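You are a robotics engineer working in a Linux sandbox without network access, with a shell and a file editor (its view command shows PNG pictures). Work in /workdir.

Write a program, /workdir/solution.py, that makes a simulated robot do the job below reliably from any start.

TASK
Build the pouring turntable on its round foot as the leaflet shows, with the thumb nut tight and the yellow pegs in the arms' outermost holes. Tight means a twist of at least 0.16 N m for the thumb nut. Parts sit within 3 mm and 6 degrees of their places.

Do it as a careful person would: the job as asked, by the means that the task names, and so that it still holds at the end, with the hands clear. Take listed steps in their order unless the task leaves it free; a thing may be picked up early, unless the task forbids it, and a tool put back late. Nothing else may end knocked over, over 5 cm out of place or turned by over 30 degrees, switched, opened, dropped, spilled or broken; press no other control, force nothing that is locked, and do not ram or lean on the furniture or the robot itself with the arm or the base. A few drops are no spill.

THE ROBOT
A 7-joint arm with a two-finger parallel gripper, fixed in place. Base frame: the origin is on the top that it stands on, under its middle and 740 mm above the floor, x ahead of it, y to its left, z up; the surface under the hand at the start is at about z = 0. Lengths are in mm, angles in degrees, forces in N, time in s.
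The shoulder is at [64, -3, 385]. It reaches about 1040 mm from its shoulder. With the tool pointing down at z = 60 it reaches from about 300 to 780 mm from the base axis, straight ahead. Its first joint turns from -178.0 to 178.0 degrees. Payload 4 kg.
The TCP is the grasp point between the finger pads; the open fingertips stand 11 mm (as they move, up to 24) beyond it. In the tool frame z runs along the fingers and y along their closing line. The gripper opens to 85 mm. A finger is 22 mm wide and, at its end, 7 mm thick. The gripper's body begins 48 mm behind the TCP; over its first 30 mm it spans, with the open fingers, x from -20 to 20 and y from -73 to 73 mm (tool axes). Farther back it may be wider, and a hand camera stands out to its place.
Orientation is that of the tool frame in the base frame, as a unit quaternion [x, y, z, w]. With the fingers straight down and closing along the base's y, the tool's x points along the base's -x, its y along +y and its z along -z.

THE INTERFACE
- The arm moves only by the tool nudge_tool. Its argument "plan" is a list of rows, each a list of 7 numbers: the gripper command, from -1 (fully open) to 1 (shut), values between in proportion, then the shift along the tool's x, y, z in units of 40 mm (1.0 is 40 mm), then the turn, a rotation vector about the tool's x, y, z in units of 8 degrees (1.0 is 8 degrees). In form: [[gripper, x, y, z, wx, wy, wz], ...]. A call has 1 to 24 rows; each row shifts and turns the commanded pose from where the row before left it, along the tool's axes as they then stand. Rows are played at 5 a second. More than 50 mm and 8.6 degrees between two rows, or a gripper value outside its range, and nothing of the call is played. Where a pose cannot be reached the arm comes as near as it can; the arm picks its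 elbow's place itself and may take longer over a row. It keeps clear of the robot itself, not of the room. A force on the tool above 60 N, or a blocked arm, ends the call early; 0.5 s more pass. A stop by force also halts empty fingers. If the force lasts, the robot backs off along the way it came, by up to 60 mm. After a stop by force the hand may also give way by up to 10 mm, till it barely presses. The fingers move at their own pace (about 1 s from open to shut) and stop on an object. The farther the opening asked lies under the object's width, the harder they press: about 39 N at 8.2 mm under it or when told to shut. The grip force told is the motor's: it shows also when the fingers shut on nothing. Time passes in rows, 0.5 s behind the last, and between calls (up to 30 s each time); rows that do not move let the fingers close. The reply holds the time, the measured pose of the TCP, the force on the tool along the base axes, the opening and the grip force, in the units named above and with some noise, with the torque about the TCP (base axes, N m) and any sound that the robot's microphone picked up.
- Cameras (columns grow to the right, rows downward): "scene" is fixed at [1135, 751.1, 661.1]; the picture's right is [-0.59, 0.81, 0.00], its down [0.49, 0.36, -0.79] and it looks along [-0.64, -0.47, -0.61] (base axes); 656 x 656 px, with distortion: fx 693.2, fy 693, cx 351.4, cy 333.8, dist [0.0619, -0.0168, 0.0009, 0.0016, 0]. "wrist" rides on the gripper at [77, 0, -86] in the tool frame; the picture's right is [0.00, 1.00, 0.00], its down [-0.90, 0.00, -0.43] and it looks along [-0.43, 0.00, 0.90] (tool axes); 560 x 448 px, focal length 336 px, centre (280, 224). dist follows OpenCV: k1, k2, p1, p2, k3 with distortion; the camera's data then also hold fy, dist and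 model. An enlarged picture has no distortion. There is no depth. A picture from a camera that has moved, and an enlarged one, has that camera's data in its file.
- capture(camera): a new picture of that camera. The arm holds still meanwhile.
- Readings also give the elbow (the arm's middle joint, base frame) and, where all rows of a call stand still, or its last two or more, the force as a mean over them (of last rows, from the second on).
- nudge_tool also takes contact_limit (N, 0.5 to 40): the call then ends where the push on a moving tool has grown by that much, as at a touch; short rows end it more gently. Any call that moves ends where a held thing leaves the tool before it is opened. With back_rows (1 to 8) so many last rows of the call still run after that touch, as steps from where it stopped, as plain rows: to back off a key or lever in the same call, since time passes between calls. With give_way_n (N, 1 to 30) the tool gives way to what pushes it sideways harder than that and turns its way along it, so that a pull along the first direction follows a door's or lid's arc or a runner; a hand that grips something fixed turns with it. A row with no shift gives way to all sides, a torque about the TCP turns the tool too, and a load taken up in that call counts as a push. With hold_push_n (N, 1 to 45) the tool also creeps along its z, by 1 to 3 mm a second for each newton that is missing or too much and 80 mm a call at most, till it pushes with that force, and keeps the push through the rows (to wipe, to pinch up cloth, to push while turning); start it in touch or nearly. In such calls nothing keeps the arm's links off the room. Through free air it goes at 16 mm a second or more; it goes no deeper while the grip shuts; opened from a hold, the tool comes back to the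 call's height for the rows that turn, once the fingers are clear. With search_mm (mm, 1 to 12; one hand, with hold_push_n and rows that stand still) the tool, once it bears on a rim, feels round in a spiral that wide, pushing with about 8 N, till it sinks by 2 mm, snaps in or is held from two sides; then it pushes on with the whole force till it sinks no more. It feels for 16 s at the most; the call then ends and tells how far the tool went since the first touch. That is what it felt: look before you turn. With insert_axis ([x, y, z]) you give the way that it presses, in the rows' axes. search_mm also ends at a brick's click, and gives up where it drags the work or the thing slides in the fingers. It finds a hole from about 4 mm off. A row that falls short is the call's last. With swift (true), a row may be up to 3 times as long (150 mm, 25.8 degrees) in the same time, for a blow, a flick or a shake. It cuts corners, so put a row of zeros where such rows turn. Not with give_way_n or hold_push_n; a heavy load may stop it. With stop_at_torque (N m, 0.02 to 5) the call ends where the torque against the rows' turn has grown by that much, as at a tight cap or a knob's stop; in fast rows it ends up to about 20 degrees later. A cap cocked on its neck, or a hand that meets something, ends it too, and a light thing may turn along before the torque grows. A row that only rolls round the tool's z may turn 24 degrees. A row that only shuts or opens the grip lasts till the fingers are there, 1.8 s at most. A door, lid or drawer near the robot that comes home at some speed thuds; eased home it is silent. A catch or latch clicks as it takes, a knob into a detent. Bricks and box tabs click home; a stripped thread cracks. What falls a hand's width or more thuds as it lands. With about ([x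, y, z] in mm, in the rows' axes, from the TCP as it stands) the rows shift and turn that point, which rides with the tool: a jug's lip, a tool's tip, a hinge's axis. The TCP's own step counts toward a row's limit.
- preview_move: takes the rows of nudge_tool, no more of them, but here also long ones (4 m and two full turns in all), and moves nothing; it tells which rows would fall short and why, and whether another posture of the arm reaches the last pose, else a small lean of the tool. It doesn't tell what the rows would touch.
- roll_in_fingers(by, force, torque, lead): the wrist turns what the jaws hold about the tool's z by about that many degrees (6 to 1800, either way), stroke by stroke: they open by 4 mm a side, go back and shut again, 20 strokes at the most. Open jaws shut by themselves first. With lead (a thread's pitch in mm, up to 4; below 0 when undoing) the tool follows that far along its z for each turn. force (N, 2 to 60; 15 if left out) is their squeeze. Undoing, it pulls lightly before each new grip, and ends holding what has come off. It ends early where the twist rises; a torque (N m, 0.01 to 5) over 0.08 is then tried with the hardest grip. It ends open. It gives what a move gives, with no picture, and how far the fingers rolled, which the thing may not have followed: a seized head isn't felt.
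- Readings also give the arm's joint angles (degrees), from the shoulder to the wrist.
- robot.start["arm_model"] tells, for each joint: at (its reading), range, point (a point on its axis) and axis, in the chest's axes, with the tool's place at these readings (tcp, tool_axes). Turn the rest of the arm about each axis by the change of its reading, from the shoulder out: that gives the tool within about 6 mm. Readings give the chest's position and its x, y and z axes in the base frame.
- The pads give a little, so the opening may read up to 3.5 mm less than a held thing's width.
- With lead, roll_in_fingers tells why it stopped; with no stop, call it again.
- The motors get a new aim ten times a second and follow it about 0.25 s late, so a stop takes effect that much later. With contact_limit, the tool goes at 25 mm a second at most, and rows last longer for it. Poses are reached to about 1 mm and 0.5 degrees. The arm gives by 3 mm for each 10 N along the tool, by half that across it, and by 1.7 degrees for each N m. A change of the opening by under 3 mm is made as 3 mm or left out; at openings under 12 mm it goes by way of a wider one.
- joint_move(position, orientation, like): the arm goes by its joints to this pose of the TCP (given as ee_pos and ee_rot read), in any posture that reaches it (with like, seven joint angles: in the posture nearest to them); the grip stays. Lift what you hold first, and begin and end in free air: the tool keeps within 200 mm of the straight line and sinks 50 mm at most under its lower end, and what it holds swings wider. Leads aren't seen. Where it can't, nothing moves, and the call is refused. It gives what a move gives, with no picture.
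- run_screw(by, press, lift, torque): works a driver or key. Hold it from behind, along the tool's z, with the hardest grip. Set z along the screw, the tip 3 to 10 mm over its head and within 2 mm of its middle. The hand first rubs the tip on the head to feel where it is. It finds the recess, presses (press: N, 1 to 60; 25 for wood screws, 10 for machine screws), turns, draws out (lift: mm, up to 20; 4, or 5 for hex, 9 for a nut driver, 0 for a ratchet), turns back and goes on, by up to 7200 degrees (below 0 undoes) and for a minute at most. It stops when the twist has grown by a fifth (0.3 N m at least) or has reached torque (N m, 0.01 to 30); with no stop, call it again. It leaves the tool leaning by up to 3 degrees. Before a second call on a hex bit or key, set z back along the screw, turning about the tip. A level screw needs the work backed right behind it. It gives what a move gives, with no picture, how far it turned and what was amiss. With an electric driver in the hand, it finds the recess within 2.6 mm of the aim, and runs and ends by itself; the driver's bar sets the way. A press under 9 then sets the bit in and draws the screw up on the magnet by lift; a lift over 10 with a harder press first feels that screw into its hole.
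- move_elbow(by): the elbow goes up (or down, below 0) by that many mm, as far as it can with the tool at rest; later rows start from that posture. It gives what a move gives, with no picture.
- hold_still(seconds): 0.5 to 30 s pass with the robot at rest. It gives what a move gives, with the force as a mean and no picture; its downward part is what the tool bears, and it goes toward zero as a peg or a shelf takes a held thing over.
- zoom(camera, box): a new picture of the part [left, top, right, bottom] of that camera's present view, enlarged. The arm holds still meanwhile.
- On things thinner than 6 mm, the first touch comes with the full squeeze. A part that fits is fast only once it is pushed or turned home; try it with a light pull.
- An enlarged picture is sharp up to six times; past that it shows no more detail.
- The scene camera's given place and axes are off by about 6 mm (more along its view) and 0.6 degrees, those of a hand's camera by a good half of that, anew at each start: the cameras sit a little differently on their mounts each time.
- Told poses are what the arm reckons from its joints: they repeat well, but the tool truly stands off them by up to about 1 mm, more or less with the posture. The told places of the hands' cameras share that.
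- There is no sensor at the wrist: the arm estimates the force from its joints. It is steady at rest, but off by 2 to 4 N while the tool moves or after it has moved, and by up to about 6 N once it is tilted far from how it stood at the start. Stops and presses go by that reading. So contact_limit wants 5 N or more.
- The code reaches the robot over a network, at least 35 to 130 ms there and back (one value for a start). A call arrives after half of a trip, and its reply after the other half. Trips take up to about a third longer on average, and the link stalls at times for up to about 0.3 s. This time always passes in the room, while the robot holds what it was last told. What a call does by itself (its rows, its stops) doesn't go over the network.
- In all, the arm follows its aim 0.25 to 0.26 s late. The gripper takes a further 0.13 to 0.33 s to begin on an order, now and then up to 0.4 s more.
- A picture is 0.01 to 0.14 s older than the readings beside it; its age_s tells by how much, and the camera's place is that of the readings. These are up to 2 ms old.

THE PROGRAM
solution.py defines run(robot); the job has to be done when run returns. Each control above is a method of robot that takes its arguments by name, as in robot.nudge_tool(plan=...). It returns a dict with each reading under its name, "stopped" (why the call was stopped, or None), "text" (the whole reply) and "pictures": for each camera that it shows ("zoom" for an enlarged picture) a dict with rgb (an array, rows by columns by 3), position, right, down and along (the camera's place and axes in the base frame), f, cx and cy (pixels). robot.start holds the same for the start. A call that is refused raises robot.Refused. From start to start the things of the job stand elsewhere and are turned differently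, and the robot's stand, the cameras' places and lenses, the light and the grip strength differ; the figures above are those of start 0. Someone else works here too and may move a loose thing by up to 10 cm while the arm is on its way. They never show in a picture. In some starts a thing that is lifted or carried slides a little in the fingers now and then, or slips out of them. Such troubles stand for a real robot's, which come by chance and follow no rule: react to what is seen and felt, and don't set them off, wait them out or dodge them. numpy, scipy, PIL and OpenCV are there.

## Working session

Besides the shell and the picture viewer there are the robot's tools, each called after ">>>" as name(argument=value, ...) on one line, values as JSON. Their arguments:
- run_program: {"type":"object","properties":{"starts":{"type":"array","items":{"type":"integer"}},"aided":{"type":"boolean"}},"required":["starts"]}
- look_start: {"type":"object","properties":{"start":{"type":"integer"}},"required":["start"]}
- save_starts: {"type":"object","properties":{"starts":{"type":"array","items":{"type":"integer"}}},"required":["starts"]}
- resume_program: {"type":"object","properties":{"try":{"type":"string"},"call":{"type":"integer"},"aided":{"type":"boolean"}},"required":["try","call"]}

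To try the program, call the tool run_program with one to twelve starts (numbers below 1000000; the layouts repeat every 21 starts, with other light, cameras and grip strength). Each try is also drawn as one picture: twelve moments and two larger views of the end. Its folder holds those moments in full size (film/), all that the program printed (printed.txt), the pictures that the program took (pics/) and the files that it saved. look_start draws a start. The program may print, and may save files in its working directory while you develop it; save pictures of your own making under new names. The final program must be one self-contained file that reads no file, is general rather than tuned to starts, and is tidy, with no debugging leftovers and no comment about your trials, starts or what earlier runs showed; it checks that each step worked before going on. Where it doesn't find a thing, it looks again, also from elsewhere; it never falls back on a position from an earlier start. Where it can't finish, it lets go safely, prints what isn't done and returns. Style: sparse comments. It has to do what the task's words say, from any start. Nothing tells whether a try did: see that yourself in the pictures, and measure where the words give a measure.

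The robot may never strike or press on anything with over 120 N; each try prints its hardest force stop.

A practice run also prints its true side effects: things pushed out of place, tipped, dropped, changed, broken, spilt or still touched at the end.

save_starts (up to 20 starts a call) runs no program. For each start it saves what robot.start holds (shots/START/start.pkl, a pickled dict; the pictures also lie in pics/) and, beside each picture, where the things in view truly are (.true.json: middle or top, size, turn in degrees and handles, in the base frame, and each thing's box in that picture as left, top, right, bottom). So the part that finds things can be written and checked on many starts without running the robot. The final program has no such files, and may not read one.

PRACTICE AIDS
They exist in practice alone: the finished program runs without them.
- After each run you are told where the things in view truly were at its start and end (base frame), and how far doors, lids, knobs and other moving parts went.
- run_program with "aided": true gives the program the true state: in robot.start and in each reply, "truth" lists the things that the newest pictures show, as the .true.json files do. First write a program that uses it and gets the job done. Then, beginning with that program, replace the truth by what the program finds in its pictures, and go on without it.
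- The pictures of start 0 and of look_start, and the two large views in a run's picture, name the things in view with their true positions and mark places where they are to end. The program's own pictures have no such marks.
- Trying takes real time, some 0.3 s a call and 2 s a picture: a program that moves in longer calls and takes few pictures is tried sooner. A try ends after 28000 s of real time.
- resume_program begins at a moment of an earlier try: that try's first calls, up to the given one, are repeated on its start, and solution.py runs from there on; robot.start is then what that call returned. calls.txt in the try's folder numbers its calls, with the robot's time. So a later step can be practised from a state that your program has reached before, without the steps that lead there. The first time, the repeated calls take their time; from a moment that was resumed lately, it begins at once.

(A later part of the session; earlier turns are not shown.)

```bash
cd /workdir; sed -n 1,450p dev/c_job.py
```

```text
# ---------------------------------------------------------------- the job

STACK = (SPACER, BEARING, HUB, GUARD, SHORT, LONG, WASHER, NUT)
ARMS = (SHORT, LONG)
DISCS = (SPACER, BEARING, WASHER)       # these are alike from both sides
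KEYED = (GUARD, SHORT, LONG)            # these fit the hub's square shank
# Heights of the parts' tops when in place, and how far above that a part may be let go.
SEATS = {FOOT: 104.0, SPACER: 40.0, BEARING: 51.0, HUB: 88.0, GUARD: 75.0, SHORT: 87.0, LONG: 87.0,
         WASHER: 91.0, NUT: 106.0, PEG: 120.0}
SLACK = {SPACER: 18, BEARING: 25, HUB: 30, GUARD: 16, SHORT: 5, LONG: 3, WASHER: 3, NUT: 8.7, PEG: 1.5}
PEG_HOLES = ((0, 87.0), (0, -87.0), (112.3, 0), (-112.3, 0))    # in the long arm's frame
PIN = 11.0                  # length of a peg's pin
BOARD = 9.0                 # height of the boards
STANDS = {PEG: 12.0, WASHER: 17.0}      # heights of the pegs' rack and the washer's rails
DECKS = {FOOT: (14.0, 80.0), GUARD: (63.6, 62.0), SHORT: (87.0, 126.0)}     # height and radius
PLATE = (120.0, 216.0)      # corner of the robot's plate, which overhangs the table
LEAFLET = (720.0, 110.0)    # x and y that the leaflet's lower edge does not pass
TABLE_EDGE = 540.0          # y of the table's front edge
PALM = 42.0                 # room between the fingers, behind the TCP
CRUISE = 175.0
ARM_HOLD = 32.0             # the arms are held this far from their middles
TORQUE = 0.22
NUDGES = ((0, 0, 0), (0, 0, 0), (0.6, 0.3, -0.8), (-0.6, -0.3, 0.8), (-0.3, 0.6, 0), (0.3, -0.6, 0),
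          (1.2, 0, 0.8), (-1.2, 0, -0.8))
SURVEYS = (((560, 320, 90), (230, 340, 90)),
           ((600, 300, 20), (400, 420, 90), (190, 400, 120)),
           ((540, 200, 90), (330, 220, 90), (130, 380, 60)),
           ((520, 170, -40), (330, 300, 160), (640, 380, 40)))


def plausible(T):
    """How far to trust a match there: the leaflet, with its pictures of the parts, stands on the far side."""
    x, y = T[:2, 3]
    if not (-80 < x < 1000 and -50 < y < TABLE_EDGE):
        return 0.0
    return 0.7 if x < LEAFLET[0] and y < LEAFLET[1] else 1.0


def width_in(shape, part, tool):
    endwise = abs(part[:3, 2] @ tool[:3, 1]) > 0.7
    return shape.height if endwise else shape.width


def flipped_over(shape, T):
    return T @ pose([0, 0, -shape.height], rot([180, 0, 0]))


def distinct(matches, least):
    """The matches that score enough, the best first, and one for each place."""
    kept = []
    for match in ranked(matches):
        if match.score > least and all(gap(match.pose, other.pose) > 15 for other in kept):
            kept.append(match)
    return kept


def run_up(shape, tool):
    """How far from a grasp the straight way in begins."""
    return max(shape.grip + 10, 30) if lean_of(tool) < STEEP else 120


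def sight_line(tool, part):
    return np.linspace(apply(tool, MOUNT[:3, 3]), part[:3, 3], 40)[:-3]


def locate_camera(sights, axis):
    """The camera's error on its mount and the spindle's top, from views and where each shows that top."""
    def misses(x):
        out = []
        for view, seen in sights:
            v = apply(inv(view.tool @ MOUNT @ pose(x[:3], rot(x[3:6]))), x[6:])
            out += [*(v - seen * v[2] / seen[2])[:2] / 0.12, (v[2] / seen[2] - 1) / 0.004]
        return np.r_[out, x[:3] / [3.5, 3.5, 7], x[3:6] / 0.35, (x[8] - FOOT.height) / 0.4]

    x = np.r_[np.zeros(6), axis[:3, 3]]
    for _ in range(3):
        x = least_squares(misses, x).x
        for i, (view, _) in enumerate(sights):
            view.camera = view.tool @ MOUNT @ pose(x[:3], rot(x[3:6]))
            top = view.fit(SPINDLE, pose(x[6:]), (9, 9, 9), FIXED, reach=0.8).pose
            sights[i] = view, apply(inv(view.camera), top[:3, 3])
    result = least_squares(misses, x)
    note("calibration", result.x.round(2), result.fun[:12].round(1))
    if abs(result.fun[:3 * len(sights)]).max() > 5:
        raise Trouble("the sights of the spindle do not agree")
    return pose(result.x[:3], rot(result.x[3:6])), pose(result.x[6:])


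class Builder:
    def __init__(self, robot):
        self.robot = robot
        self.hand = Hand(robot)
        self.views = []         # the last survey
        self.first_views = []
        self.emptied = []       # places emptied since then
        self.standing = []      # tall parts that wait on the boards
        self.origins = {}       # where each part was first picked up
        self.placed = {}
        self.pegs_in = 0
        self.axis = None        # the spindle's top
        self.held = None        # the held part's pose in the tool frame
        self.width = 0.0        # between the fingers
        self.put_by = None      # where the part in work was set down
        self.failed = []        # grasps that did not work on it
        self.upturned = False   # the arm in work lies upside down
        self.calibrated = self.foot_lost = self.at_seat = self.tight = False

    # ---- getting about

    def travel(self, goal, *further):
        hand = self.hand
        if hand.flipped():
            self.rise()
            hand.unflip()
        top = CRUISE
        if gap(hand.aim, goal) < 40 and norm(rotvec(goal[:3, :3] @ hand.aim[:3, :3].T)) < 20:
            top = min(max(hand.aim[2, 3], goal[2, 3]), CRUISE)
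        ways = [hand.within_reach(raised(end, top - end[2, 3])) for end in (hand.aim, goal) if top - end[2, 3] > 1]
        hand.move(*ways, goal, *further, settle=3)

    def rise(self):
        hand = self.hand
        hand.feel(hand.within_reach(raised(hand.aim, max(CRUISE - hand.aim[2, 3], 0))), step=20)

    def peg_seat(self, index):
        hole = apply(self.placed[LONG], [*PEG_HOLES[index], 0])
        return pose([hole[0], hole[1], SEATS[PEG]])

    def pegs(self):
        return [self.peg_seat(i) for i in range(self.pegs_in)]

    def room(self, points, part):
        """The least distance from points round a part to what is built or stands in the way."""
        x, y, z = points.T

        def column(middle, radius, bottom, top):
            return np.max([np.hypot(x - middle[0, 3], y - middle[1, 3]) - radius, bottom - z, z - top], 0)

        leaflet = np.maximum(x - LEAFLET[0], y + z / 2 - min(LEAFLET[1], part[1, 3] - 6))
        gaps = [np.max([x - PLATE[0], y - PLATE[1], 68 - z, z - 104], 0), np.maximum(leaflet, leaflet / 6),
                column(self.axis, 80, -20, 14), column(self.axis, 20, 0, 62), column(self.axis, 6, 0, 104)]
        gaps += [column(peg, 9, 87, 120) for peg in self.pegs()]
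        gaps += [column(T, 14, 0, T[2, 3]) for T in self.standing
                 if all(gap(T, place) > 40 for place in (part, *self.emptied))]
        gaps += [column(self.axis, radius, bottom, top) for shape, radius, bottom, top
                 in ((HUB, 13, 0, 87), (GUARD, 62, 56, 64), (NUT, 15, 87, 106)) if shape in self.placed]
        for shape in ARMS:
            if shape in self.placed:
                inside = apply(inv(self.placed[shape]), points) + [0, 0, 6]
                gaps.append((abs(inside) - [shape.radius - 4, 16, 6]).max(1))
        return np.min(gaps)

    def decks(self):
        """Heights and radii of the built faces that a part may have fallen on."""
        return [deck for shape, deck in DECKS.items() if shape is FOOT or shape in self.placed]

    # ---- finding things

    def survey(self, places):
        self.views, self.emptied = [], []
        if self.held is None:
            self.hand.set_opening(85)
        for x, y, yaw in places:
            self.travel(pose([x, y, 325], pointing(yaw)))
            self.views.append(self.hand.look())
        self.standing = [match.pose for shape, count in ((HUB, HUB not in self.placed), (PEG, 4 - self.pegs_in))
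                         for match in self.candidates(shape, STANDS.get(shape, BOARD) + shape.height)[:count]
                         if match.score > 0.5]

    def trusted(self, view, matches, z):
        """The matches at about height z, less those that show fitted pegs or are out of bounds."""
        fitted = [view.at_height(raised(peg, -22), z) for peg in self.pegs()]
        return [Match(m.pose, m.score * plausible(m.pose)) for m in matches if all(gap(m.pose, T) > 16 for T in fitted)]

    def candidates(self, shape, top, near_axis=0.0, views=None):
        """Upright matches in a survey at that height: anywhere, or within a distance of the axis."""
        found = []
        for view in views or self.views:
            middle = self.axis[:3, 3] if near_axis else view.tool[:3, 3] - 30 * view.tool[:3, 0]
            matches = view.scan(shape, pose([*middle[:2], top]), near_axis or 360, count=8 if shape is PEG else 2)
            found += self.trusted(view, matches, top - shape.height / 2)
        return distinct(found, 0.12 if shape in KEYED else 0.35)

    def fallen_candidates(self, shape, level, views):
        """Places in a survey where a small part may lie on its side or lean, on the table or a deck."""
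        turns = [T for T in attitudes(shape, 30) if tilt_of(T) > 20 and (shape is not PEG or 80 < tilt_of(T) < 100)]
        places = product(range(0, 1000, 120), range(10, 540, 120))
        if level > 20:
            places = [self.axis[:2, 3] + by for by in product((-60, 60), repeat=2)]
        found = []
        for (x, y), view in product(places, views):
            middle = np.array([x, y, level + 10])
            if (abs(view.project(middle) - view.centre) < view.size / 2 + 20).all():
                matches = [Match(pose(middle_of(shape, m.pose) + [0, 0, shape.height / 2]), m.score)
                           for m in view.scan_tipped(shape, [shifted(T, middle) for T in turns], 60)]
                found += self.trusted(view, matches, middle[2])
        return distinct(found, 0.15)

    def see_spindle(self, reach=10):
        shape = NUT if self.tight else SPINDLE
        top = raised(self.axis, SEATS.get(shape, FOOT.height) - self.axis[2, 3])
        view = self.hand.look(top[:3, 3] - [0, 0, 5], shape.radius + reach / 2)
        start = view.scan(shape, top, reach)[0]
        match = view.fit(shape, start.pose, (9, 9, 0 if self.calibrated else 6), FIXED, reach=0.8)
        self.foot_lost = start.score < 0.35 or match.score < 0.45
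        if self.foot_lost:
            raise Trouble("the spindle is not where it was")
        self.axis = pose([*match.pose[:2, 3], FOOT.height])
        return view, apply(inv(view.camera), match.pose[:3, 3])

    def find_foot(self):
        uppermost = next((s for s in KEYED[::-1] if s in self.placed), FOOT)
        for places in SURVEYS:
            self.survey(places)
            for match in self.candidates(CROSS if uppermost is LONG else uppermost, SEATS[uppermost])[:2]:
                self.axis = pose([*match.pose[:2, 3], FOOT.height])
                self.travel(pose(self.axis[:3, 3] + [0, 0, 140], pointing(90)))
                with suppress(Trouble):
                    sight = self.see_spindle(18)
                    if uppermost in self.placed:
                        yaw = nearest(yaw_of(match.pose), yaw_of(self.placed[uppermost]), 180)
                        self.placed[uppermost] = upright([*self.axis[:2, 3], SEATS[uppermost]], yaw)
                    return sight
        raise Trouble("the foot was not found")

    def calibrate(self):
        """Finds the camera's true place on the hand from several sights of the spindle."""
        sights = [self.find_foot()]
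        axis = self.axis
        for yaw in (170, 80, -10):
            self.axis = axis
            self.hand.move(pose(axis[:3, 3] + [0, 0, 35], pointing(yaw)), settle=3)
            sights.append(self.see_spindle(18))
        self.hand.mount_error, self.axis = locate_camera(sights, axis)
        self.calibrated = True
        self.first_views = self.views
        for view in self.views:
            view.camera = view.tool @ MOUNT @ self.hand.mount_error

    def measure(self, shape, guess, reach):
        """Where an upright part is, from a close picture."""
        if shape in ARMS:
            view = self.hand.look()
        else:
            view = self.hand.look(guess[:3, 3] - [0, 0, shape.height / 3], shape.radius + 0.7 * reach)
        self.close_view = view
        turn = 5 if shape.symmetry else 0
        levels = [STANDS.get(shape, BOARD), BOARD, 0]
        levels += [height for height, radius in self.decks() if gap(guess, self.axis) < radius + 15]
        tops = [level + shape.height for level in levels]
        fits = [Match(guess, 0)]
        for top in dict.fromkeys([guess[2, 3], *tops]):
            if abs(top - guess[2, 3]) > 30:
                continue
            start = view.scan(shape, view.at_height(guess, top), reach, 12 if shape in ARMS else 180)[0]
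            if start.score > 0.2:
                fits.append(view.fit(shape, start.pose, (5, 5, 5), (0, 0, turn)))
                if fits[-1].score > 0.8:
                    break
        match = best_of(fits)
        top = min(tops, key=lambda top: abs(top - match.pose[2, 3]))
        if match.score and abs(top - match.pose[2, 3]) < 1.5:
            return Match(view.fit(shape, view.at_height(match.pose, top), (5, 5, 0.1), (0, 0, turn)).pose, match.score)
        return match

    def viewpoints(self, part, first=()):
        """Poses from which to look at a part, the clearest first."""
        hand = self.hand
        around = [pose([*(part[:2, 3] + 110 * heading(yaw)[:2]), CRUISE], pointing(yaw))
                  for yaw in hand.outward(part[:, 3]) + np.arange(-150, 151, 30)]
        around = [T for T in around if hand.can_take(T)] or [hand.within_reach(T) for T in around]
        return sorted([*first, *around], key=lambda T: -min(
            self.room(apply(T, hand_points(85)), part), self.room(sight_line(T, part), part) + 8, 20))

    def measure_fallen(self, shape, guess):
        """How a part lies, from pictures taken on two sides."""
        hand = self.hand
        places = self.viewpoints(guess)
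        second = next((T for T in places if -0.6 < T[:3, 0] @ places[0][:3, 0] < 0.6), places[-1])
        hand.set_opening(85)
        views = []
        for T in (places[0], second):
            self.travel(T)
            views.append(hand.look(middle_of(shape, guess), max(shape.solid.size + 30, 74)))
        match = locate_fallen(views, shape, guess, 25)
        part = flipped_over(shape, match.pose) if shape in DISCS and match.pose[2, 2] < 0 else match.pose
        note("fallen", shape.name, "v", [v.n for v in views], "middle", middle_of(shape, part).round(1), "tilt", round(tilt_of(part)), "toward", round(bearing(part[:, 2])), "low", round(lowest_of(shape, part), 1), "score", round(match.score, 2), np.array(match.shares))
        if shape is HUB and tilt_of(part) > 60:
            part = pose(part[:3, 3], rot([0, 0, bearing(part[:, 2])]) @ rot([0, tilt_of(part), 0]))
        return Match(levelled(part) if tilt_of(part) < 4 else part, match.score * (lowest_of(shape, part) > -4))

    def close_look(self, shape, guess):
        """The part's pose, or None if it is not there."""
        hand = self.hand
        if shape in ARMS and gap(guess, self.axis) > 250 and lean_of(self.grasp_pose(shape, guess)) > 10:
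            guess = self.pull_in(shape, guess)
        T = self.grasp_pose(shape, guess)
        over = [standoff(T, max(height - T[2, 3], 45)) for height in (95, CRUISE) if lean_of(T) < STEEP]
        T = self.viewpoints(guess, over)[0]
        hand.set_opening(85 if shape in ARMS or gap(T, guess) > 100 else shape.width + 30)
        self.travel(hand.within_reach(T))
        match = self.measure(shape, guess, 20)
        if match.score > 0.75 and not (180 in shape.rests and shape in self.origins):
            return match.pose
        fallen = self.measure_fallen(shape, match.pose if match.score > 0.55 else guess)
        if match.score > (0.55 if fallen.score > 0.56 or shape not in self.origins else 0.75):
            return fallen.pose if fallen.score > 0.56 and tilt_of(fallen.pose) > 1 else match.pose
        return fallen.pose if fallen.score > 0.56 else None

    def guesses(self, shape):
        """The places where the part may lie, the likeliest first."""
        if self.put_by is not None:
            guess, self.put_by = self.put_by, None
            yield guess
        top = STANDS.get(shape, BOARD) + shape.height
        tried, lookalikes = [], None

        def fresh(matches, count):
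            for match in ranked(matches):
                if count and all(gap(match.pose, T) > 12 for T in self.emptied + tried):
                    count -= 1
                    yield match.pose
                    tried.append(match.pose)

        yield from fresh(self.candidates(shape, top), 1)
        tried.clear()
        for places in SURVEYS:
            self.survey(places)
            decks = self.decks()[1:]
            found = self.candidates(shape, top)
            found += [m for level, radius in decks for m in self.candidates(shape, level + shape.height, radius)]
            note("flat", [(m.pose[:3, 3].round().tolist(), round(m.score, 2)) for m in ranked(found)[:4]])
            if shape in KEYED:
                yield from fresh(found, 3)
                continue
            yield from fresh([m for m in found if m.score > 0.75], 2)
            found += [m for level, _ in [(3, 0), *decks] for m in self.fallen_candidates(shape, level, self.views)]
            if lookalikes is None:
                lookalikes = self.candidates(shape, top, views=self.first_views)
                lookalikes += self.fallen_candidates(shape, 3, self.first_views)
            for match in found:
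                match.score -= max((0.8 * m.score for m in lookalikes if gap(m.pose, match.pose) < 20), default=0)
                match.score -= 0.05 * sum(gap(T, match.pose) < 30 for T in self.failed)
            note("any", [(middle_of(shape, m.pose).round().tolist(), round(m.score, 2)) for m in ranked(found)[:6]])
            yield from fresh(found, 3)

    def find(self, shape):
        for guess in self.guesses(shape):
            try:
                part = self.close_look(shape, guess)
            except Trouble as trouble:
                print(f"{shape.name}: {trouble}")
                self.rise()
                continue
            if part is not None and all(norm((part - peg)[:3, 3]) > 12 for peg in self.pegs()):
                return part
        raise Missing(f"the {shape.name} was not found")

    # ---- picking up

    def grips(self, shape, part, yaws):
        """The tool's yaws that suit the part, each with the point to pinch."""
        out = self.hand.outward(part[:, 3])
        level = yaw_of(levelled(part))
        if not yaws:
            step = 30 if shape is GUARD else shape.symmetry or 30
            start = level if step > 30 else bearing(part[:, 2]) if tilt_of(part) > 1 else out
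            start = nearest(start, out + (70 if shape in ARMS else 0), step)
            yaws = [start + turn for turn in sorted(range(step - 180, 181, step), key=abs)]
        hold = -ARM_HOLD if shape in ARMS else 0
        return [(yaw, apply(part, hold * heading(yaw - level) - [0, 0, shape.waist]))
                for yaw in yaws if abs(nearest(yaw - out, 0, 360)) <= 160]

    def grasps(self, shape, part, yaws):
        """Tool poses that take the part, each with how awkward it is, the handiest first."""
        hand = self.hand
        grips = self.grips(shape, part, yaws)
        axis, depth, floor = part[:3, 2], shape.grip - shape.waist, lowest_of(shape, part)
        if tilt_of(part) < 1:
            for yaw, waist in grips:
                yield hand.comfortable(waist - [0, 0, depth], yaw, fingertip(shape.width)), 0
        options = []
        for yaw, waist in grips:
            leans = [(0, 0), (min(tilt_of(part), 55), bearing(-axis))]
            for lean, toward in leans + list(product(range(11, 56, 11), yaw + np.arange(0, 360, 45))):
                R = pointing(yaw, lean, toward)
                width = width_in(shape, part, R)
                askew, aslant = np.degrees(np.arccos(np.clip([abs(axis @ R[:, 1]), -axis @ R[:, 2]], -1, 1)))
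                by_rim = 90 - askew < min(40 * shape.grip / shape.width, 25)
                if not by_rim and (askew > 25 or shape in (HUB, GUARD)):
                    continue
                T = pose(waist, R) @ pose([0, 0, depth - fingertip(width)])
                short = max(floor + 1 - apply(T, finger_points(width + 10))[:, 2].min(), 0)
                slide = np.clip(short / R[2, 0], -9, 9) if abs(R[2, 0]) > 0.05 else 0
                lift = short - slide * R[2, 0]
                T = raised(T @ pose([slide, 0, 0]), lift)
                aslant = min(aslant, 180 - aslant) if shape in DISCS else aslant
                cost = aslant + 2 * min(askew, 90 - askew) + 30 * (askew < 45) + 4 * lift + lean / 10
                if lift < depth + 2 and hand.can_take(T):
                    options.append((T, cost + max(20 - hand.bend(T), 0)))
        yield from sorted(options, key=lambda option: option[1])

    def room_for(self, shape, part, T):
        """How much room the hand and the camera's view have on the way to a grasp."""
        start = standoff(T, run_up(shape, T))
        way = [standoff(T, by) for by in range(0, int(run_up(shape, T)), 10)]
        way += [raised(start, by) for by in range(0, 90, 10)]
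        body = hand_points(width_in(shape, part, T) + 10)
        points = [apply(place, body) for place in way]
        points = np.vstack(points + [sight_line(standoff(T, 30), part)] * bool(tilt_of(part) < 1))
        points[:, 2] = np.maximum(points[:, 2], lowest_of(shape, part) + 6)
        return self.room(points, part)

    def grasp_pose(self, shape, part, yaws=()):
        """The handiest grasp that has room and has not failed yet."""
        rated = []
        for T, cost in self.grasps(shape, part, yaws):
            room = self.room_for(shape, part, T)
            failures = sum(gap(T, other) < 8 and abs(T[:3, 1] @ other[:3, 1]) > 0.8 and T[:3, 2] @ other[:3, 2] > 0.95
                           for other in self.failed)
            if room > 4 and not failures or gap(part, self.axis) < 3:
                return T
            rated.append(Match(T, min(room, 4) - cost / 15 - 4 * failures))
        if not rated:
            raise Missing(f"the {shape.name} lies out of reach")
        return best_of(rated).pose

    def pull_in(self, shape, part):
        """Slides an arm that lies too far out for a straight grip toward the robot."""
        hand = self.hand
        across = nearest(yaw_of(part) + 90, hand.outward(part[:3, 3]), 180)
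        out = heading(across)
        need = 0
        while lean_of(self.grasp_pose(shape, shifted(part, -need * out))) > (7 if shape is SHORT else 3) and need < 95:
            need += 5
        corner = part[:3, 3] + out * (shape.width / 2 + 13) - [0, 0, 9]
        for lean in range(10, 50):
            behind = pose(corner, pointing(across, lean, across)) @ pose([11, 0, -fingertip(60)])
            if hand.reaches(behind):
                break
        hand.set_opening(60)
        self.travel(shifted(behind, -50 * behind[:3, 2] + [0, 0, 10]))
        for closer in (0, 5, 9):
            place = shifted(behind, -closer * out)
            hand.move(raised(place, 14), step=10, settle=2)
            hand.feel(place, step=4, settle=1, contact_limit=6)
            above = hand.pose[2, 3] - place[2, 3]
            if above < 6.5:
```

```bash
cd /workdir; sed -n 451,900p dev/c_job.py; cat dev/z_debug.py
```

```text
                break
        else:
            raise Trouble(f"there is no room behind the {shape.name}")
        hand.move(shifted(raised(behind, max(above, 0)), -(need + 7) * out), step=10)
        hand.move(shifted(hand.aim, 8 * out), shifted(hand.aim, 8 * out + [0, 0, 50]))
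        return shifted(part, -need * out)

    def holds(self):
        return self.hand.command == 1 and -4 < self.hand.opening - self.width < 1.7

    def close_on(self, shape, part, T):
        hand = self.hand
        floor, waist = lowest_of(shape, part), apply(part, [0, 0, -shape.waist])

        def lowest(tool):
            return apply(tool, hand_points(hand.opening))[:, 2].min() - floor

        hand.move(standoff(T, 8), step=8, contact_limit=8)
        by_touch = shape is WASHER and tilt_of(part) < 1 and lowest(T) > -3
        for _ in range(2):
            if by_touch:
                hand.feel(T, raised(T, -lowest(T) - 4), step=3, settle=1, contact_limit=6)
            else:
                hand.feel(T, step=6, settle=1, contact_limit=8)
            if lowest(hand.pose) < (4 if by_touch else waist[2] - floor + 1.5):
                break
            hand.feel(standoff(T, 14), step=6, settle=1)
        else:
            raise Trouble(f"the fingers met something beside the {shape.name}")
        if by_touch:
            part = raised(part, lowest(hand.pose))
        hand.grip(0)
        note("picked", shape.name, hand.opening, (hand.pose[:3, 3] - T[:3, 3]).round(2), "lean", round(lean_of(T), 1), "bend", round(hand.bend(T), 1), "part", part[:3, 3].round(1), "room", round(self.room_for(shape, part, T), 1), "held lean", round(lean_of(inv(part) @ T)))
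        if not self.holds():
            raise Trouble(f"the fingers missed the {shape.name}")
        held = inv(hand.pose) @ part
        if shape in DISCS and held[2, 2] > 0:
            held = flipped_over(shape, held)
        pinched, axis = apply(held, [0, 0, -shape.waist]), held[:3, 2]
        squared = axis if shape in ARMS else axis * ([1, 0, 1] if self.width == shape.width else [0, 1, 0])
        self.held = pose(pinched * [1, 0, 1], rot(np.degrees(np.cross(axis, squared / norm(squared))))) @ pose(-pinched) @ held

    def grasp(self, shape, part, T):
        """Takes a part with the tool at T and lifts it, with a last look on the way."""
        hand = self.hand
        self.width = width_in(shape, part, T)
        opening = self.width + (6 if shape in ARMS and self.failed else 18 if shape is HUB and tilt_of(part) > 60 else 10)
        clear, way = max(shape.grip + 10, 30), run_up(shape, T)
        hand.set_opening(opening)
        try:
            if way > clear or self.room_for(shape, part, T) < 4:
                self.travel(hand.within_reach(raised(standoff(T, way), max(CRUISE - standoff(T, way)[2, 3], 0))))
                hand.move(standoff(T, way), standoff(T, clear), step=10, settle=3, contact_limit=12)
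            else:
                self.travel(standoff(T, way))
            if gap(part, self.axis) > 3 and tilt_of(part) < 1 and not self.upturned:
                match = self.measure(shape, part, 8)
                seen = match.pose
                if match.score < 0.55 or gap(seen, part) > 8:
                    raise Trouble(f"the {shape.name} is not where it was seen")
                turn = yaw_of(seen) - yaw_of(part) if shape.symmetry and shape is not GUARD else 0
                turn = nearest(turn, 0, shape.symmetry or 360)
                part, T = seen, upright(seen[:3, 3], turn) @ pose(-part[:3, 3]) @ T
            hand.move(standoff(T, clear), settle=1)
            self.close_on(shape, part, T)
            self.emptied.append(part)
            self.origins.setdefault(shape, part)
            hand.move(standoff(hand.aim, way), step=10)
        except Trouble:
            self.held = None
            self.failed.append(T)
            self.put_by = part if len(self.failed) % 3 else None
            hand.grip(opening)
            if gap(hand.aim, T) < way:
                hand.feel(standoff(T, way), step=20)
            raise
        overlap = PLATE[1] + 12 + (62 if shape is GUARD else shape.radius) - part[1, 3]
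        if overlap > 0 and part[0, 3] < PLATE[0] + 75:
            hand.move(shifted(hand.aim, [0, overlap, 0]), step=20)

    def turn_over(self, shape, part):
        """Lifts an arm by its near end, swings it past upright and lays it down on its other face."""
        hand = self.hand
        yaw = nearest(yaw_of(part), 0, 180)
        length = 2 * shape.radius - 28
        near = apply(part, (24 - shape.radius) * heading(yaw - yaw_of(part)) - [0, 0, 2.5])
        far = near + length * heading(yaw)

        def tool(pivot, camera, lean):
            return pose(pivot, pointing(camera, lean, yaw)) @ pose([6, 0, 7 - fingertip(shape.width)])

        arc = [tool(far + rot(angle * heading(yaw - 90)) @ [0, 0, length], yaw + 180, np.interp(angle, [45, 85], [65, 0]))
               for angle in range(25, 91, 5)]
        self.grasp(shape, part, tool(near, yaw, 50))
        hand.move(raised(hand.aim, length + 10), shifted(arc[0], [0, -110, 130]), raised(arc[0], 130),
                  raised(arc[0], 25), step=25, settle=3)
        self.held, self.put_by = None, part
        hand.feel(*arc, raised(arc[-1], -4), step=20, contact_limit=15)
        note("laid", hand.opening, (hand.pose - arc[-1])[:3, 3])
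        hand.grip(shape.width + 12)
        self.rise()

    def pick(self, shape, part=None):
        part = self.find(shape) if part is None else part
        self.upturned = shape in ARMS and tilt_of(part) > 135
        if self.upturned:
            part = flipped_over(shape, part)
            place = self.free_place(shape)
            if gap(part, place) < 25 and abs(part[:3, 0] @ place[:3, 0]) > 0.99:
                self.turn_over(shape, part)
                return
        out, level = self.hand.outward(part[:, 3]), lowest_of(shape, part)
        flat_washer = shape is WASHER and tilt_of(part) < 1
        if flat_washer and abs(level - STANDS[WASHER]) < 2 and gap(part, self.axis) > 100:
            rails = self.close_view.scan(RAILS, raised(part, -shape.height), 3)[0].pose
            rails = self.close_view.fit(RAILS, rails, (3, 3, 0), (0, 0, 5)).pose
            yaw = nearest(yaw_of(rails), out - 30, 180)
            T = raised(self.grasp_pose(shape, part, (yaw, yaw + 180)), -6)
        elif flat_washer and abs(level - SEATS[LONG]) < 3 and gap(part, self.axis) > 20:
            along = nearest(yaw_of(self.placed[LONG]), bearing((part - self.axis)[:, 3]), 90)
            yaw = nearest(along + 90, out, 180)
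            T = self.grasp_pose(shape, part, [yaw + turn for turn in (0, 180, 45, -45, 135, -135)])
        else:
            T = self.grasp_pose(shape, part)
        if gap(part, self.axis) > 3 and self.room_for(shape, part, T) < -6:
            raise Missing(f"there is no room for the hand at the {shape.name}")
        self.grasp(shape, part, T)

    # ---- setting down

    def free_place(self, shape):
        """Where a part can rest: in an emptied place on a board or, an arm, behind the foot."""
        owners = [s for s in (SPACER, BEARING, NUT) if s in self.placed]
        if shape in ARMS:
            return upright([self.axis[0, 3], min(self.axis[1, 3] + 180, TABLE_EDGE - 115), shape.height], -20)
        if shape is GUARD or not owners:
            return pose(self.origins[shape][:3, 3])
        owner = max(owners, key=lambda s: min(gap(self.origins[s], self.axis), 200))
        return raised(pose(self.origins[owner][:3, 3]), shape.height - owner.height)

    def put_aside(self, shape):
        """Sets the held part down in a free place: upright, or so that it tips upright, or else on its side."""
        hand = self.hand
        place = self.free_place(shape)
        out = hand.outward(place[:, 3])
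        wrist = bearing(-inv(self.held)[:, 2])
        rated = []
        for tilt in (0, 90) if shape is PEG else (0, 15, 30, 60) if shape in ARMS else (0, 15, 30, 40, 90, 105):
            turned = pose(R=rot(tilt * heading(wrist - 90))) @ pose([0, 0, shape.height / 2])
            turned = raised(turned, -shape.height - lowest_of(shape, turned))
            for turn in range(0, 360, 180 if shape in ARMS else 10):
                part = place @ upright([0, 0, 0], turn) @ turned
                T = part @ inv(self.held)
                room = self.room(np.vstack([apply(raised(T, by), hand_points(self.width + 12)) for by in (6, 40, 80)]), part)
                handy = (part[:3, 2] if tilt > 45 else -T[:3, 2]) @ heading(out + 100)
                rating = 1000 * hand.can_take(T) + 40 * min(room, 8) - tilt + 5 * handy
                rated.append(Match(T, rating - max(abs(nearest(yaw_of(T) - out, 0, 360)) - 120, 0)))
        T = best_of(rated).pose
        self.travel(raised(T, 15))
        if not self.holds():
            raise Trouble(f"the {shape.name} left the fingers")
        hand.feel(raised(T, -4), step=3, settle=1, contact_limit=5)
        note("set down", shape.name, (hand.pose - T)[:3, 3].round(2), (hand.pose @ self.held)[:3, 3].round(1), "tilt", round(tilt_of(hand.pose @ self.held)), "lean", round(lean_of(T)))
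        part, self.held = T @ self.held, None
        hand.grip(self.width + 12)
        hand.move(standoff(hand.aim, 55), step=12)
        self.put_by = levelled(pose(middle_of(shape, part), part[:3, :3])) @ pose([0, 0, shape.height / 2])

    def holds_badly(self, shape):
        if shape is NUT:
            return lean_of(inv(self.held)) > 6 or norm(self.held[:2, 3]) > 3
        return self.upturned or lean_of(inv(self.held)) > STEEP + 5

    # ---- putting in place

    def see_held(self, shape):
        """Measures how the part lies in the fingers."""
        hand = self.hand
        middle = apply(hand.pose @ self.held, [0, 0, -shape.height / 2 if shape in (PEG, HUB) else 0])
        view = hand.look(middle, min(shape.radius, 40) + 8)
        expected = view.tool @ self.held
        axes = view.tool[:3, :3]
        yaw = 3 if shape.symmetry else 0

        def fit(start, roll, pitch):
            return view.fit(shape, start, (4, 1.5, 4), (roll, pitch, yaw), prior=expected, axes=axes)

        found = view.scan(shape, expected, 8, turn=4)[0].pose
        play = (4, 4) if shape in ARMS else (0, 0)
        match = fit(expected, *play)
        slid = best_of(fit(view.at_height(found, found[2, 3] - by), *play) for by in (0, 3, 7))
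        if slid.score > match.score + 0.04:
            match = slid
        for pitch in (0, -7, 7, -14, 14) if match.score < 0.8 else (0,):
            turned = pose(match.pose[:3, 3], rot(pitch * axes[:, 1]) @ expected[:3, :3])
            tilted = fit(view.scan(shape, turned, 4, turn=4)[0].pose, 3, 6)
            if tilted.score > match.score + 0.06:
                match = tilted
        held = inv(view.tool) @ match.pose
        note("held", shape.name, "expected", self.held[:3, 3].round(2), "moved", (held - self.held)[:3, 3].round(2),
             rotvec(held[:3, :3] @ self.held[:3, :3].T).round(2), round(match.score, 2))
        if match.score > 0.4:
            self.held = held
        return match.score > 0.4

    def tool_for(self, shape, seat, yaw):
        """The tool's pose, turned to about `yaw`, that puts the held part at `seat`."""
        turn = yaw - yaw_of(seat @ inv(self.held))
        if shape.symmetry:
            turn = round(turn / shape.symmetry) * shape.symmetry
        return seat @ upright([0, 0, 0], turn) @ inv(self.held)

    def expected_seat(self, shape):
        if shape is PEG:
            return self.peg_seat(self.pegs_in)
        yaw = self.hand.outward(self.axis[:, 3]) + 45
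        if shape in (GUARD, SHORT):
            yaw = nearest(yaw_of(self.placed.get(GUARD, self.placed[HUB])), yaw, 90)
        if shape is LONG:
            yaw = yaw_of(self.placed[SHORT]) + 90
        return upright([*self.axis[:2, 3], SEATS[shape]], yaw)

    def see_cross(self):
        """Looks how the arms are turned on the spindle."""
        self.travel(pose(self.axis[:3, 3] + [0, 0, 190], pointing(60)))
        view = self.hand.look()
        guess = upright([*self.axis[:2, 3], SEATS[LONG]], yaw_of(self.placed[LONG]))
        start = view.scan(CROSS, guess, 5, turn=90)[0]
        match = view.fit(CROSS, start.pose, (1, 1, 1), (0.3, 0.3, 5))
        if match.score < 0.5:
            self.foot_lost = True
            raise Trouble("the arms are not where they were")
        self.placed[LONG], self.placed[SHORT] = match.pose, match.pose @ upright([0, 0, 0], 90)

    def see_seat(self, shape):
        """Looks where the held part has to go."""
        hand = self.hand
        if shape is PEG:
            hole = raised(self.expected_seat(PEG), PIN - PEG.height)
            view = hand.look(hole[:3, 3], 14)
            match = view.fit(HOLE, view.scan(HOLE, hole, 8)[0].pose, (5, 5, 0), FIXED, reach=0.8)
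            if match.score < 0.5:
                raise Trouble("the peg's hole was not seen")
            return raised(match.pose, PEG.height - PIN)
        self.see_spindle()
        seat = self.expected_seat(shape)
        if shape in KEYED:
            guess = upright([*self.axis[:2, 3], SEATS[HUB]], yaw_of(seat))
            view = hand.look(guess[:3, 3], 24)
            start = view.scan(SHANK, guess, 1)[0].pose
            shank = view.fit(SHANK, start, (0.3, 0.3, 0.3), (0, 0, 5),
                             prior=pose(guess[:3, 3], start[:3, :3]), reach=0.7).pose
            note("shank", (shank - guess)[:3, 3].round(2), round(yaw_of(shank) - yaw_of(guess), 2))
            seat = upright([*shank[:2, 3], SEATS[shape]], yaw_of(shank))
        return seat

    def rub(self, seat, goal):
        """Circles, pressing lightly, on whatever the held part has caught on."""
        pressed = raised(goal, self.hand.pose[2, 3] - goal[2, 3] - 2.5)
        circle = [shifted(turned_about(seat, 1.5 * np.sin(1.3 * i)) @ pressed,
                          heading(45 * i) * min(0.4 + 0.06 * i, 1.3)) for i in range(22)]
        self.hand.play(circle + [pressed] * 2)

    def lower(self, shape, seat, T):
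        """Lowers the held part to its seat. Where it catches, it is lifted a
        little, shifted and turned."""
        hand = self.hand
        lowest = SEATS[LONG] + fingertip(hand.opening) if shape is WASHER else self.axis[2, 3] - PALM
        short = max(lowest - T[2, 3], 0)

        def descend(goal, limit):
            hand.feel(raised(goal, short or -2), step=4, settle=1, contact_limit=limit)
            if not self.holds():
                raise Trouble(f"the {shape.name} left the fingers")
            note("down", shape.name, i, "left", (hand.pose - goal)[:3, 3].round(2), "short", round(short, 1))
            return hand.pose[2, 3] - T[2, 3] - short

        for i, (*shift, turn) in enumerate(NUDGES):
            goal = turned_about(seat, turn if shape in KEYED + (PEG,) else -10 * i) @ T
            goal = shifted(goal, goal[:3, :2] @ shift * [1, 1, 0])
            if i:
                clear = PIN + 3 if shape is PEG else hand.pose[2, 3] - T[2, 3] + 5
                hand.move(raised(hand.aim, 5), raised(goal, clear), step=3, settle=2)
            left = descend(goal, 10 if i and shape in (SPACER, BEARING, HUB) else 6)
            if shape in KEYED and left > 3:
                self.rub(seat, goal)
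                left = descend(goal, 6)
            if left < (SLACK[shape] if i or shape in (NUT, PEG) else 3):
                return
        raise Trouble(f"the {shape.name} did not go down")

    def put(self, shape, attempt):
        hand = self.hand
        seat = self.expected_seat(shape)
        yaw = hand.outward(seat[:, 3]) + {PEG: 0, LONG: -30}.get(shape, 30 + 5 * attempt)
        if shape is PEG and hand.bend(self.tool_for(shape, seat, yaw)) < 9:
            yaw += 90
        entry = PIN if shape is PEG else self.axis[2, 3] - seat[2, 3] + shape.height
        T = raised(self.tool_for(shape, seat, yaw), entry + 14)
        aside = [0, 42, 0] if shape in ARMS else [-{GUARD: 80, PEG: 22}.get(shape, shape.radius + 12), 0, 0]
        self.travel(shifted(T, T[:3, :3] @ aside * [1, 1, 0]))
        if not self.holds():
            raise Trouble(f"the {shape.name} left the fingers")
        if not self.see_held(shape) and attempt % 3 == 2 or self.holds_badly(shape):
            self.put_aside(shape)
            raise Trouble(f"the {shape.name} lay badly in the fingers")
        seat = self.see_seat(shape)
        T = self.tool_for(shape, seat, yaw)
        hand.move(raised(T, entry + 9), settle=3)
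        self.at_seat = True
        hand.move(raised(T, entry + 3), step=3, settle=2)
        self.lower(shape, seat, T)
        if shape is NUT:
            self.tighten()
        self.let_go(shape)

    def let_go(self, shape):
        hand = self.hand
        self.held = None
        hand.grip(shape.width + 10)
        hand.move(raised(hand.aim, max(150 - hand.aim[2, 3], 45)), step=20, settle=2)

    def tighten(self):
        hand = self.hand
        self.held = None
        for _ in range(5):
            stopped = hand.read(self.robot.roll_in_fingers(by=1800, force=15, torque=TORQUE, lead=1.25))
            hand.aim = hand.pose
            if stopped:
                self.tight = "torque asked for" in stopped
                break

    def see_placed(self, shape):
        """The part's pose if it is over its seat, at any height, else None."""
        hand = self.hand
        seat = self.expected_seat(shape)
        if gap(hand.aim, seat) > ARM_HOLD + 8 or hand.aim[2, 3] > 200:
            self.travel(pose([*seat[:2, 3], CRUISE], pointing(hand.outward(seat[:, 3]))))
        if shape not in (PEG, NUT):
            self.see_spindle()
            seat = self.expected_seat(shape)
        view = hand.look(apply(seat, [0, 0, -15 if shape is PEG else 0]), {GUARD: 70}.get(shape, min(shape.radius, 60) + 12))
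        fits = []
        for by in range(0, int(max(self.axis[2, 3] + shape.height - seat[2, 3], PIN)), 4):
            start = view.scan(shape, raised(seat, by), 2, turn=12 if shape in ARMS else 45)[0].pose
            fits.append(view.fit(shape, start, (1, 1, 3) if shape is PEG else (0.2, 0.2, 3),
                                 (0, 0, 5 if shape.symmetry else 0), prior=pose(raised(seat, by)[:3, 3], start[:3, :3])))
            if fits[0].score > 0.7:
                break
        match = max(fits, key=lambda m: m.score + 0.2 * (abs(m.pose[2, 3] - seat[2, 3]) < 3))
        note("placed", shape.name, (match.pose - seat)[:3, 3].round(2), round(match.score, 2), np.array(match.shares))
        return match.pose if match.score > 0.4 and match.pose[2, 3] > seat[2, 3] - 4 else None

    def is_done(self, shape, part):
        if part[2, 3] > SEATS[shape] + (2 if shape is WASHER else 3) or shape is NUT and not self.tight:
            return False
        if shape is PEG:
            self.pegs_in += 1
        else:
            self.placed[shape] = part
        return True

    # ---- the order of work

    def advance(self, shape, attempt):
        """Takes the next step with a part; tells when it is seen to be in place."""
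        if not self.calibrated:
            self.calibrate()
        if self.foot_lost:
            self.find_foot()
        if shape is PEG and not self.at_seat and (attempt or not self.pegs_in):
            self.see_cross()
        if self.held is None:
            part = self.see_placed(shape) if self.at_seat else None
            if part is not None and self.is_done(shape, part):
                return True
            if part is not None and shape is NUT:
                self.hand.move(self.grasp_pose(shape, part), step=8, settle=1, contact_limit=8)
                self.tighten()
                self.let_go(shape)
                return False
            self.at_seat = part is not None
            self.pick(shape, part)
            self.at_seat = False
        if self.held is not None and self.holds_badly(shape):
            self.put_aside(shape)
        if self.held is not None:
            self.put(shape, attempt)
        return False

    def recover(self):
        hand = self.hand
        if self.held is None or not self.holds():
            self.held = None
            self.views = []
            hand.grip(max(hand.opening, self.width + 10))
        self.rise()

    def install(self, shape):
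        self.at_seat, self.put_by, self.failed = False, None, []
        searches = 0
        for attempt in range(20):
            try:
                if self.advance(shape, attempt):
                    return True
            except (Trouble, self.robot.Refused) as trouble:
                print(f"{shape.name}: {trouble}")
                self.recover()
                if isinstance(trouble, Missing):
                    self.at_seat = True
                    searches += 1
                    if searches == 3:
                        break
        if self.held is not None:
            with suppress(Trouble, self.robot.Refused):
                self.put_aside(shape)
        return False

    def build(self):
        """Builds the turntable; tells what is left undone."""
        todo = list(STACK) + [PEG] * len(PEG_HOLES)
        while todo and self.install(todo[0]):
            del todo[0]
        self.rise()
        self.hand.feel(self.hand.within_reach(raised(self.hand.aim, 70)))
        return todo


def run(robot):
    undone = Builder(robot).build()
    if undone:
        print("Not done, still to be fitted:", ", ".join(shape.name for shape in undone))
    else:
        print("The turntable is built.")


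# ---- debug hooks
import pickle as _pk, time as _time
from PIL import Image as _Im
np.set_printoptions(suppress=True, linewidth=220, precision=2)
_n = [0]
_log = open('log.txt', 'a')
_t0 = _time.time()
def _w(*a):
    _log.write(' '.join(str(x) for x in a) + '\n'); _log.flush()
def note(*a):
    _w('*', *a)
_print = print
def print(*a):
    _w('PRINT', *a); _print(*a)
_fit, _scan, _look, _read = View.fit, View.scan, Hand.look, Hand.read
def _look2(self, *a, **k):
    v = _look(self, *a, **k); _n[0] += 1; v.n = _n[0]; v.k = 0
    _pk.dump(dict(picture=dict(rgb=v.rgb.astype(np.uint8), f=v.f, cx=v.centre[0] + .5, cy=v.centre[1] + .5), camera=v.camera, tool=v.tool, opening=self.opening, truth=self.reply.get('truth')), open(f'v{v.n:03d}.pkl', 'wb'))
    _w(f'  [v{v.n} t={self.reply["t"]} real={_time.time() - _t0:.0f} off={self.offsets[-1]} noise={v.noise:.3f} light={v.light:.0f}]')
    return v
def _fit2(self, shape, T, *a, **k):
    m = _fit(self, shape, T, *a, **k)
    if k.get('others'): return m
    _w(f'    fit v{self.n} {shape.name}: {m.pose[:3,3]} yaw {yaw_of(m.pose):.1f} tilt {tilt_of(m.pose):.1f} score {m.score:.2f} {np.array(m.shares)}')
    if m.score < getattr(self, 'drawn', -1) - .1: return m
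    self.drawn = m.score
    im = self.rgb.astype(np.uint8); eye = apply(inv(m.pose), self.camera[:3, 3])
    for o in shape.edges or shape.outlines:
        for u in self.project(apply(m.pose, o(eye)[0])):
            if 0 <= u[0] < im.shape[1] - 1 and 0 <= u[1] < im.shape[0] - 1: cv2.circle(im, (int(round(u[0])), int(round(u[1]))), 1, (255, 0, 255), -1)
    cv2.putText(im, f'v{self.n} {shape.name} {m.score:.2f}', (5, 22), 0, .8, (0, 255, 0), 2)
    _Im.fromarray(im).save(f'o{self.n:03d}.jpg', quality=85)
    return m
def _scan2(self, shape, *a, **k):
    ms = _scan(self, shape, *a, **k)
    _w(f'    scan v{self.n} {shape.name}:', ' '.join(f'{m.pose[:3,3].round(0)}@{yaw_of(m.pose):.0f}={m.score:.2f}' for m in ms))
    return ms
def _read2(self, reply):
    r = _read(self, reply)
    extra = [l for l in reply['text'].split('\n') if not l.startswith(('t:', 'ee_', 'ft_', 'torque', 'gripper_', 'joint', 'elbow', 'chest', 'mean force'))]
    _w('  >> t', reply['t'], reply['ee_pos'], f'yaw {yaw_of(self.pose):.0f} F', reply['ft_force'], 'w', reply['gripper_width'], 'j', [int(j) for j in self.joints], ('!! ' + str([e[:170] for e in extra])) if extra else '')
    return r
View.fit, View.scan, Hand.look, Hand.read = _fit2, _scan2, _look2, _read2
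_SH = {s.name: s for s in STACK + (PEG, FOOT)}
_install = Builder.install
def _install2(self, shape):
    d = {k: v for k, v in self.__dict__.items() if k not in ('robot', 'hand', 'close_view', 'put_by')}
    for k in ('views', 'first_views'): d[k] = [dict(picture=dict(rgb=v.rgb.astype(np.uint8), f=v.f, cx=v.centre[0] + .5, cy=v.centre[1] + .5), tool=v.tool, n=v.n) for v in d[k]]
    for k in ('origins', 'placed'): d[k] = {s.name: T for s, T in d[k].items()}
    h = {k: v for k, v in self.hand.__dict__.items() if k not in ('robot', 'reply')}
    name = f'state_{len(self.placed) + self.pegs_in}.pkl'
    _pk.dump((d, h, self.hand.reply['t']), open(name, 'wb'))
    _w('* ==== install', shape.name, name, 't', self.hand.reply['t'])
    return _install(self, shape)
Builder.install = _install2
_run = run
def run(robot):
    if robot.start['t'] < 1 and 'truth' in robot.start:
        g = globals(); g.update(robot=robot); exec(open('/workdir/dev/drops.py').read(), g)
        b = Builder(robot); drop_test(b); b.rise(); return
    if robot.start['t'] < 1: return _run(robot)
    path = open('/workdir/dev/resume.txt').read().split()
    d, h, t = _pk.load(open(path[0], 'rb'))
    hand = Hand.__new__(Hand); hand.__dict__.update(h); hand.robot = robot
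    robot.start.setdefault('stopped', None); hand.read(robot.start)
    b = Builder.__new__(Builder); b.__dict__.update(d); b.robot = robot; b.hand = hand; b.put_by = None
    for k in ('origins', 'placed'): setattr(b, k, {_SH[n]: T for n, T in d[k].items()})
    for k in ('views', 'first_views'):
        setattr(b, k, [View(v['picture'], v['tool'], hand.mount_error, 85) for v in d[k]])
        for v, w in zip(getattr(b, k), d[k]): v.n = 900 + w['n']
    todo = (list(STACK) + [PEG] * 4)[len(b.placed) + b.pegs_in:]
    g = globals(); g.update(b=b, hand=hand, todo=todo, robot=robot)
    for f in path[1:]: exec(open(f).read(), g)
    while todo and b.install(todo[0]): del todo[0]
    b.rise(); print('left', [s.name for s in todo])
_lf = locate_fallen
def locate_fallen(views, shape, guess, reach):
    m = _lf(views, shape, guess, reach)
    _pk.dump((shape.name, guess, [v.n for v in views]), open(f'f{views[0].n:03d}.pkl', 'wb'))
    for v in views:
        im = v.rgb.astype(np.uint8)
        for u in v.project(apply(m.pose, shape.solid(apply(inv(m.pose), v.camera[:3, 3]))[0]))[::2]:
            if 0 <= u[0] < im.shape[1] - 1 and 0 <= u[1] < im.shape[0] - 1: im[int(round(u[1])), int(round(u[0]))] = (255, 0, 255)
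        cv2.putText(im, f'v{v.n} {shape.name} {m.score:.2f}', (5, 22), 0, .8, (0, 255, 0), 2)
        _Im.fromarray(im).save(f'o{v.n:03d}.jpg', quality=90)
    return m
```

```bash
cd /workdir; ls runs | tail -20; cat dev/drops_cfg.py; cat dev/drops.py; cat dev/lg.sh
```

```text
023_start2
023_start3
023_start4
023_start5
024_start0
024_start1
025_start10
025_start11
025_start6
025_start7
025_start8
025_start9
026_start12
026_start13
026_start14
026_start15
026_start16
026_start17
026_start18
026_start19
def choose(rng, b):
    import os
    n = len([d for d in os.listdir('/workdir/dev/cnt')]); open(f'/workdir/dev/cnt/{os.getpid()}_{n}', 'w')
    sets = [{SHORT: 5}, {HUB: 5}, {SHORT: 2, LONG: 4}, {LONG: 5}, {WASHER: 4, NUT: 3}, {SPACER: 4, BEARING: 4}, {WASHER: 2, NUT: 4}, {PEG: 6}]
    return dict(sets[n % len(sets)])
# injected drops, for practice runs with aid only
import random, os
_rng = random.Random(os.getpid() + int(_time.time()))
_cfg = {}
exec(open('/workdir/dev/drops_cfg.py').read(), globals(), _cfg)
_NAMES = {SPACER: 'spacer', BEARING: 'bearing', HUB: 'hub', GUARD: 'guard', SHORT: 'short', LONG: 'long', WASHER: 'washer', NUT: 'nut', PEG: 'peg'}
class _Held(Exception): pass
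def _truth(shape):
    t = robot.capture(camera='scene')
    return t, [(x['centre'], x['yaw'], x['tilt']) for x in t.get('truth', []) if _NAMES[shape] in x['name']]
def _drop(b, shape, k):
    hand = b.hand
    o = b.origins[shape]
    b.travel(hand.within_reach(pose([min(o[0, 3], 760), o[1, 3], CRUISE], b.tool_for(shape, b.expected_seat(shape), hand.outward(b.axis[:, 3]) + 30)[:3, :3])))
    seat = b.expected_seat(shape)
    yaw = hand.outward(seat[:, 3]) + {PEG: 0, LONG: -30}.get(shape, 30)
    entry = PIN if shape is PEG else b.axis[2, 3] - seat[2, 3] + shape.height
    T = raised(b.tool_for(shape, seat, yaw), entry + 14)
    aside = [0, 42, 0] if shape in ARMS else [-{GUARD: 80, PEG: 22}.get(shape, shape.radius + 12), 0, 0]
    goal = shifted(T, T[:3, :3] @ aside * [1, 1, 0])
    poses = hand.path(hand.aim, raised(goal, max(CRUISE - goal[2, 3], 0)), hand.joints[6], 40)[0] + [goal]
    row = _rng.randrange(max(len(poses) - _cfg.get('LAST', 99), 0), len(poses))
    poses = poses[:row + 4]
    chain = [hand.aim] + poses
    plan = [[1.0 if i < row else float(1 - (b.width + 16) / 42.5), *map(float, s[:3, 3] / 40), *map(float, rotvec(s[:3, :3]) / 8)] for i, s in enumerate(inv(a) @ c for a, c in zip(chain, chain[1:]))]
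    hand.read(robot.nudge_tool(plan=plan[:24])); hand.aim = hand.pose; hand.set_opening(b.width + 16)
    hand.read(robot.hold_still(seconds=3))
    b.recover()
    t, tr = _truth(shape)
    _w('* DROP', shape.name, k, 'row', row, 'of', len(poses), 'from', chain[min(row + 1, len(chain) - 1)][:3, 3].round(0), 'axis', b.axis[:2, 3].round(0), 'truth', tr, 'next v', _n[0] + 1, 't', hand.reply['t'])
def drop_test(b):
    plan = _cfg['choose'](_rng, b)
    todo = [s for s in STACK + (PEG,) * 4 if s is not NUT or NUT in plan][len(b.placed):]
    real_put = Builder.put
    def held(self, shape, attempt):
        self.travel(pose([300, 330, CRUISE], self.hand.aim[:3, :3])) if 0 else None
        raise _Held
    res = []
    for shape in todo:
        n = plan.pop(shape, 0)
        for k in range(n):
            Builder.put = held
            try:
                b.install(shape); ok = False
            except _Held: ok = True
            Builder.put = real_put
            if k: res.append((shape.name, ok)); _w('* RESULT', shape.name, k - 1, ok, 't', b.hand.reply['t'])
            if not ok: _print('DROPTEST', res); return
            b.see_held(shape); b.origins.setdefault(shape, b.hand.pose)
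            try: _drop(b, shape, k)
            except Trouble: b.recover(); _w('* DROP true slip')
        if shape is NUT:
            def fake(self):
                self.held = None; raise _Held
            Builder.tighten = fake
        try: ok = b.install(shape)
        except _Held: ok = True; plan.clear()
        if n: res.append((shape.name, ok)); _w('* RESULT', shape.name, n - 1, ok, 't', b.hand.reply['t'])
        if not ok or not plan: break
    _print('DROPTEST', res)
def flip_test(b):
    b.calibrate()
    real_put = Builder.put
    def held(self, shape, attempt): raise _Held
    res = []
    for shape in (SHORT, LONG):
        b.pick(shape); b.put_aside(shape)
        b.upturned = True
        b.turn_over(shape, b.put_by)
        _w('* DROP', shape.name, _truth(shape)[1])
        Builder.put = held
        try: b.install(shape); ok = False
        except _Held: ok = True
        _w('* RESULT', shape.name, ok, _truth(shape)[1]); res.append((shape.name, ok))
        if not ok: break
        o = b.origins[shape]; T = b.tool_for(shape, o, b.hand.outward(o[:, 3]) + 70); T = b.hand.within_reach(raised(T, 2))
        b.travel(raised(T, 15)); b.hand.move(T, step=5); b.held = None; b.hand.grip(45); b.rise()
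    _print('FLIPTEST', res)
if _cfg.get('FLIP'): drop_test = flip_test
#!/bin/sh
# lg.sh run pattern before after : context round the first match
grep -vE '^\s+(scan|fit|\[v)' runs/$1/log.txt | sed -e 's/the force on the tool changed by as much as was asked.*/FORCE/; s/out of reach, approached as far as the arm can/REACH/' | grep -m${5:-1} -B$3 -A$4 -E "$2" | cut -c1-235
```

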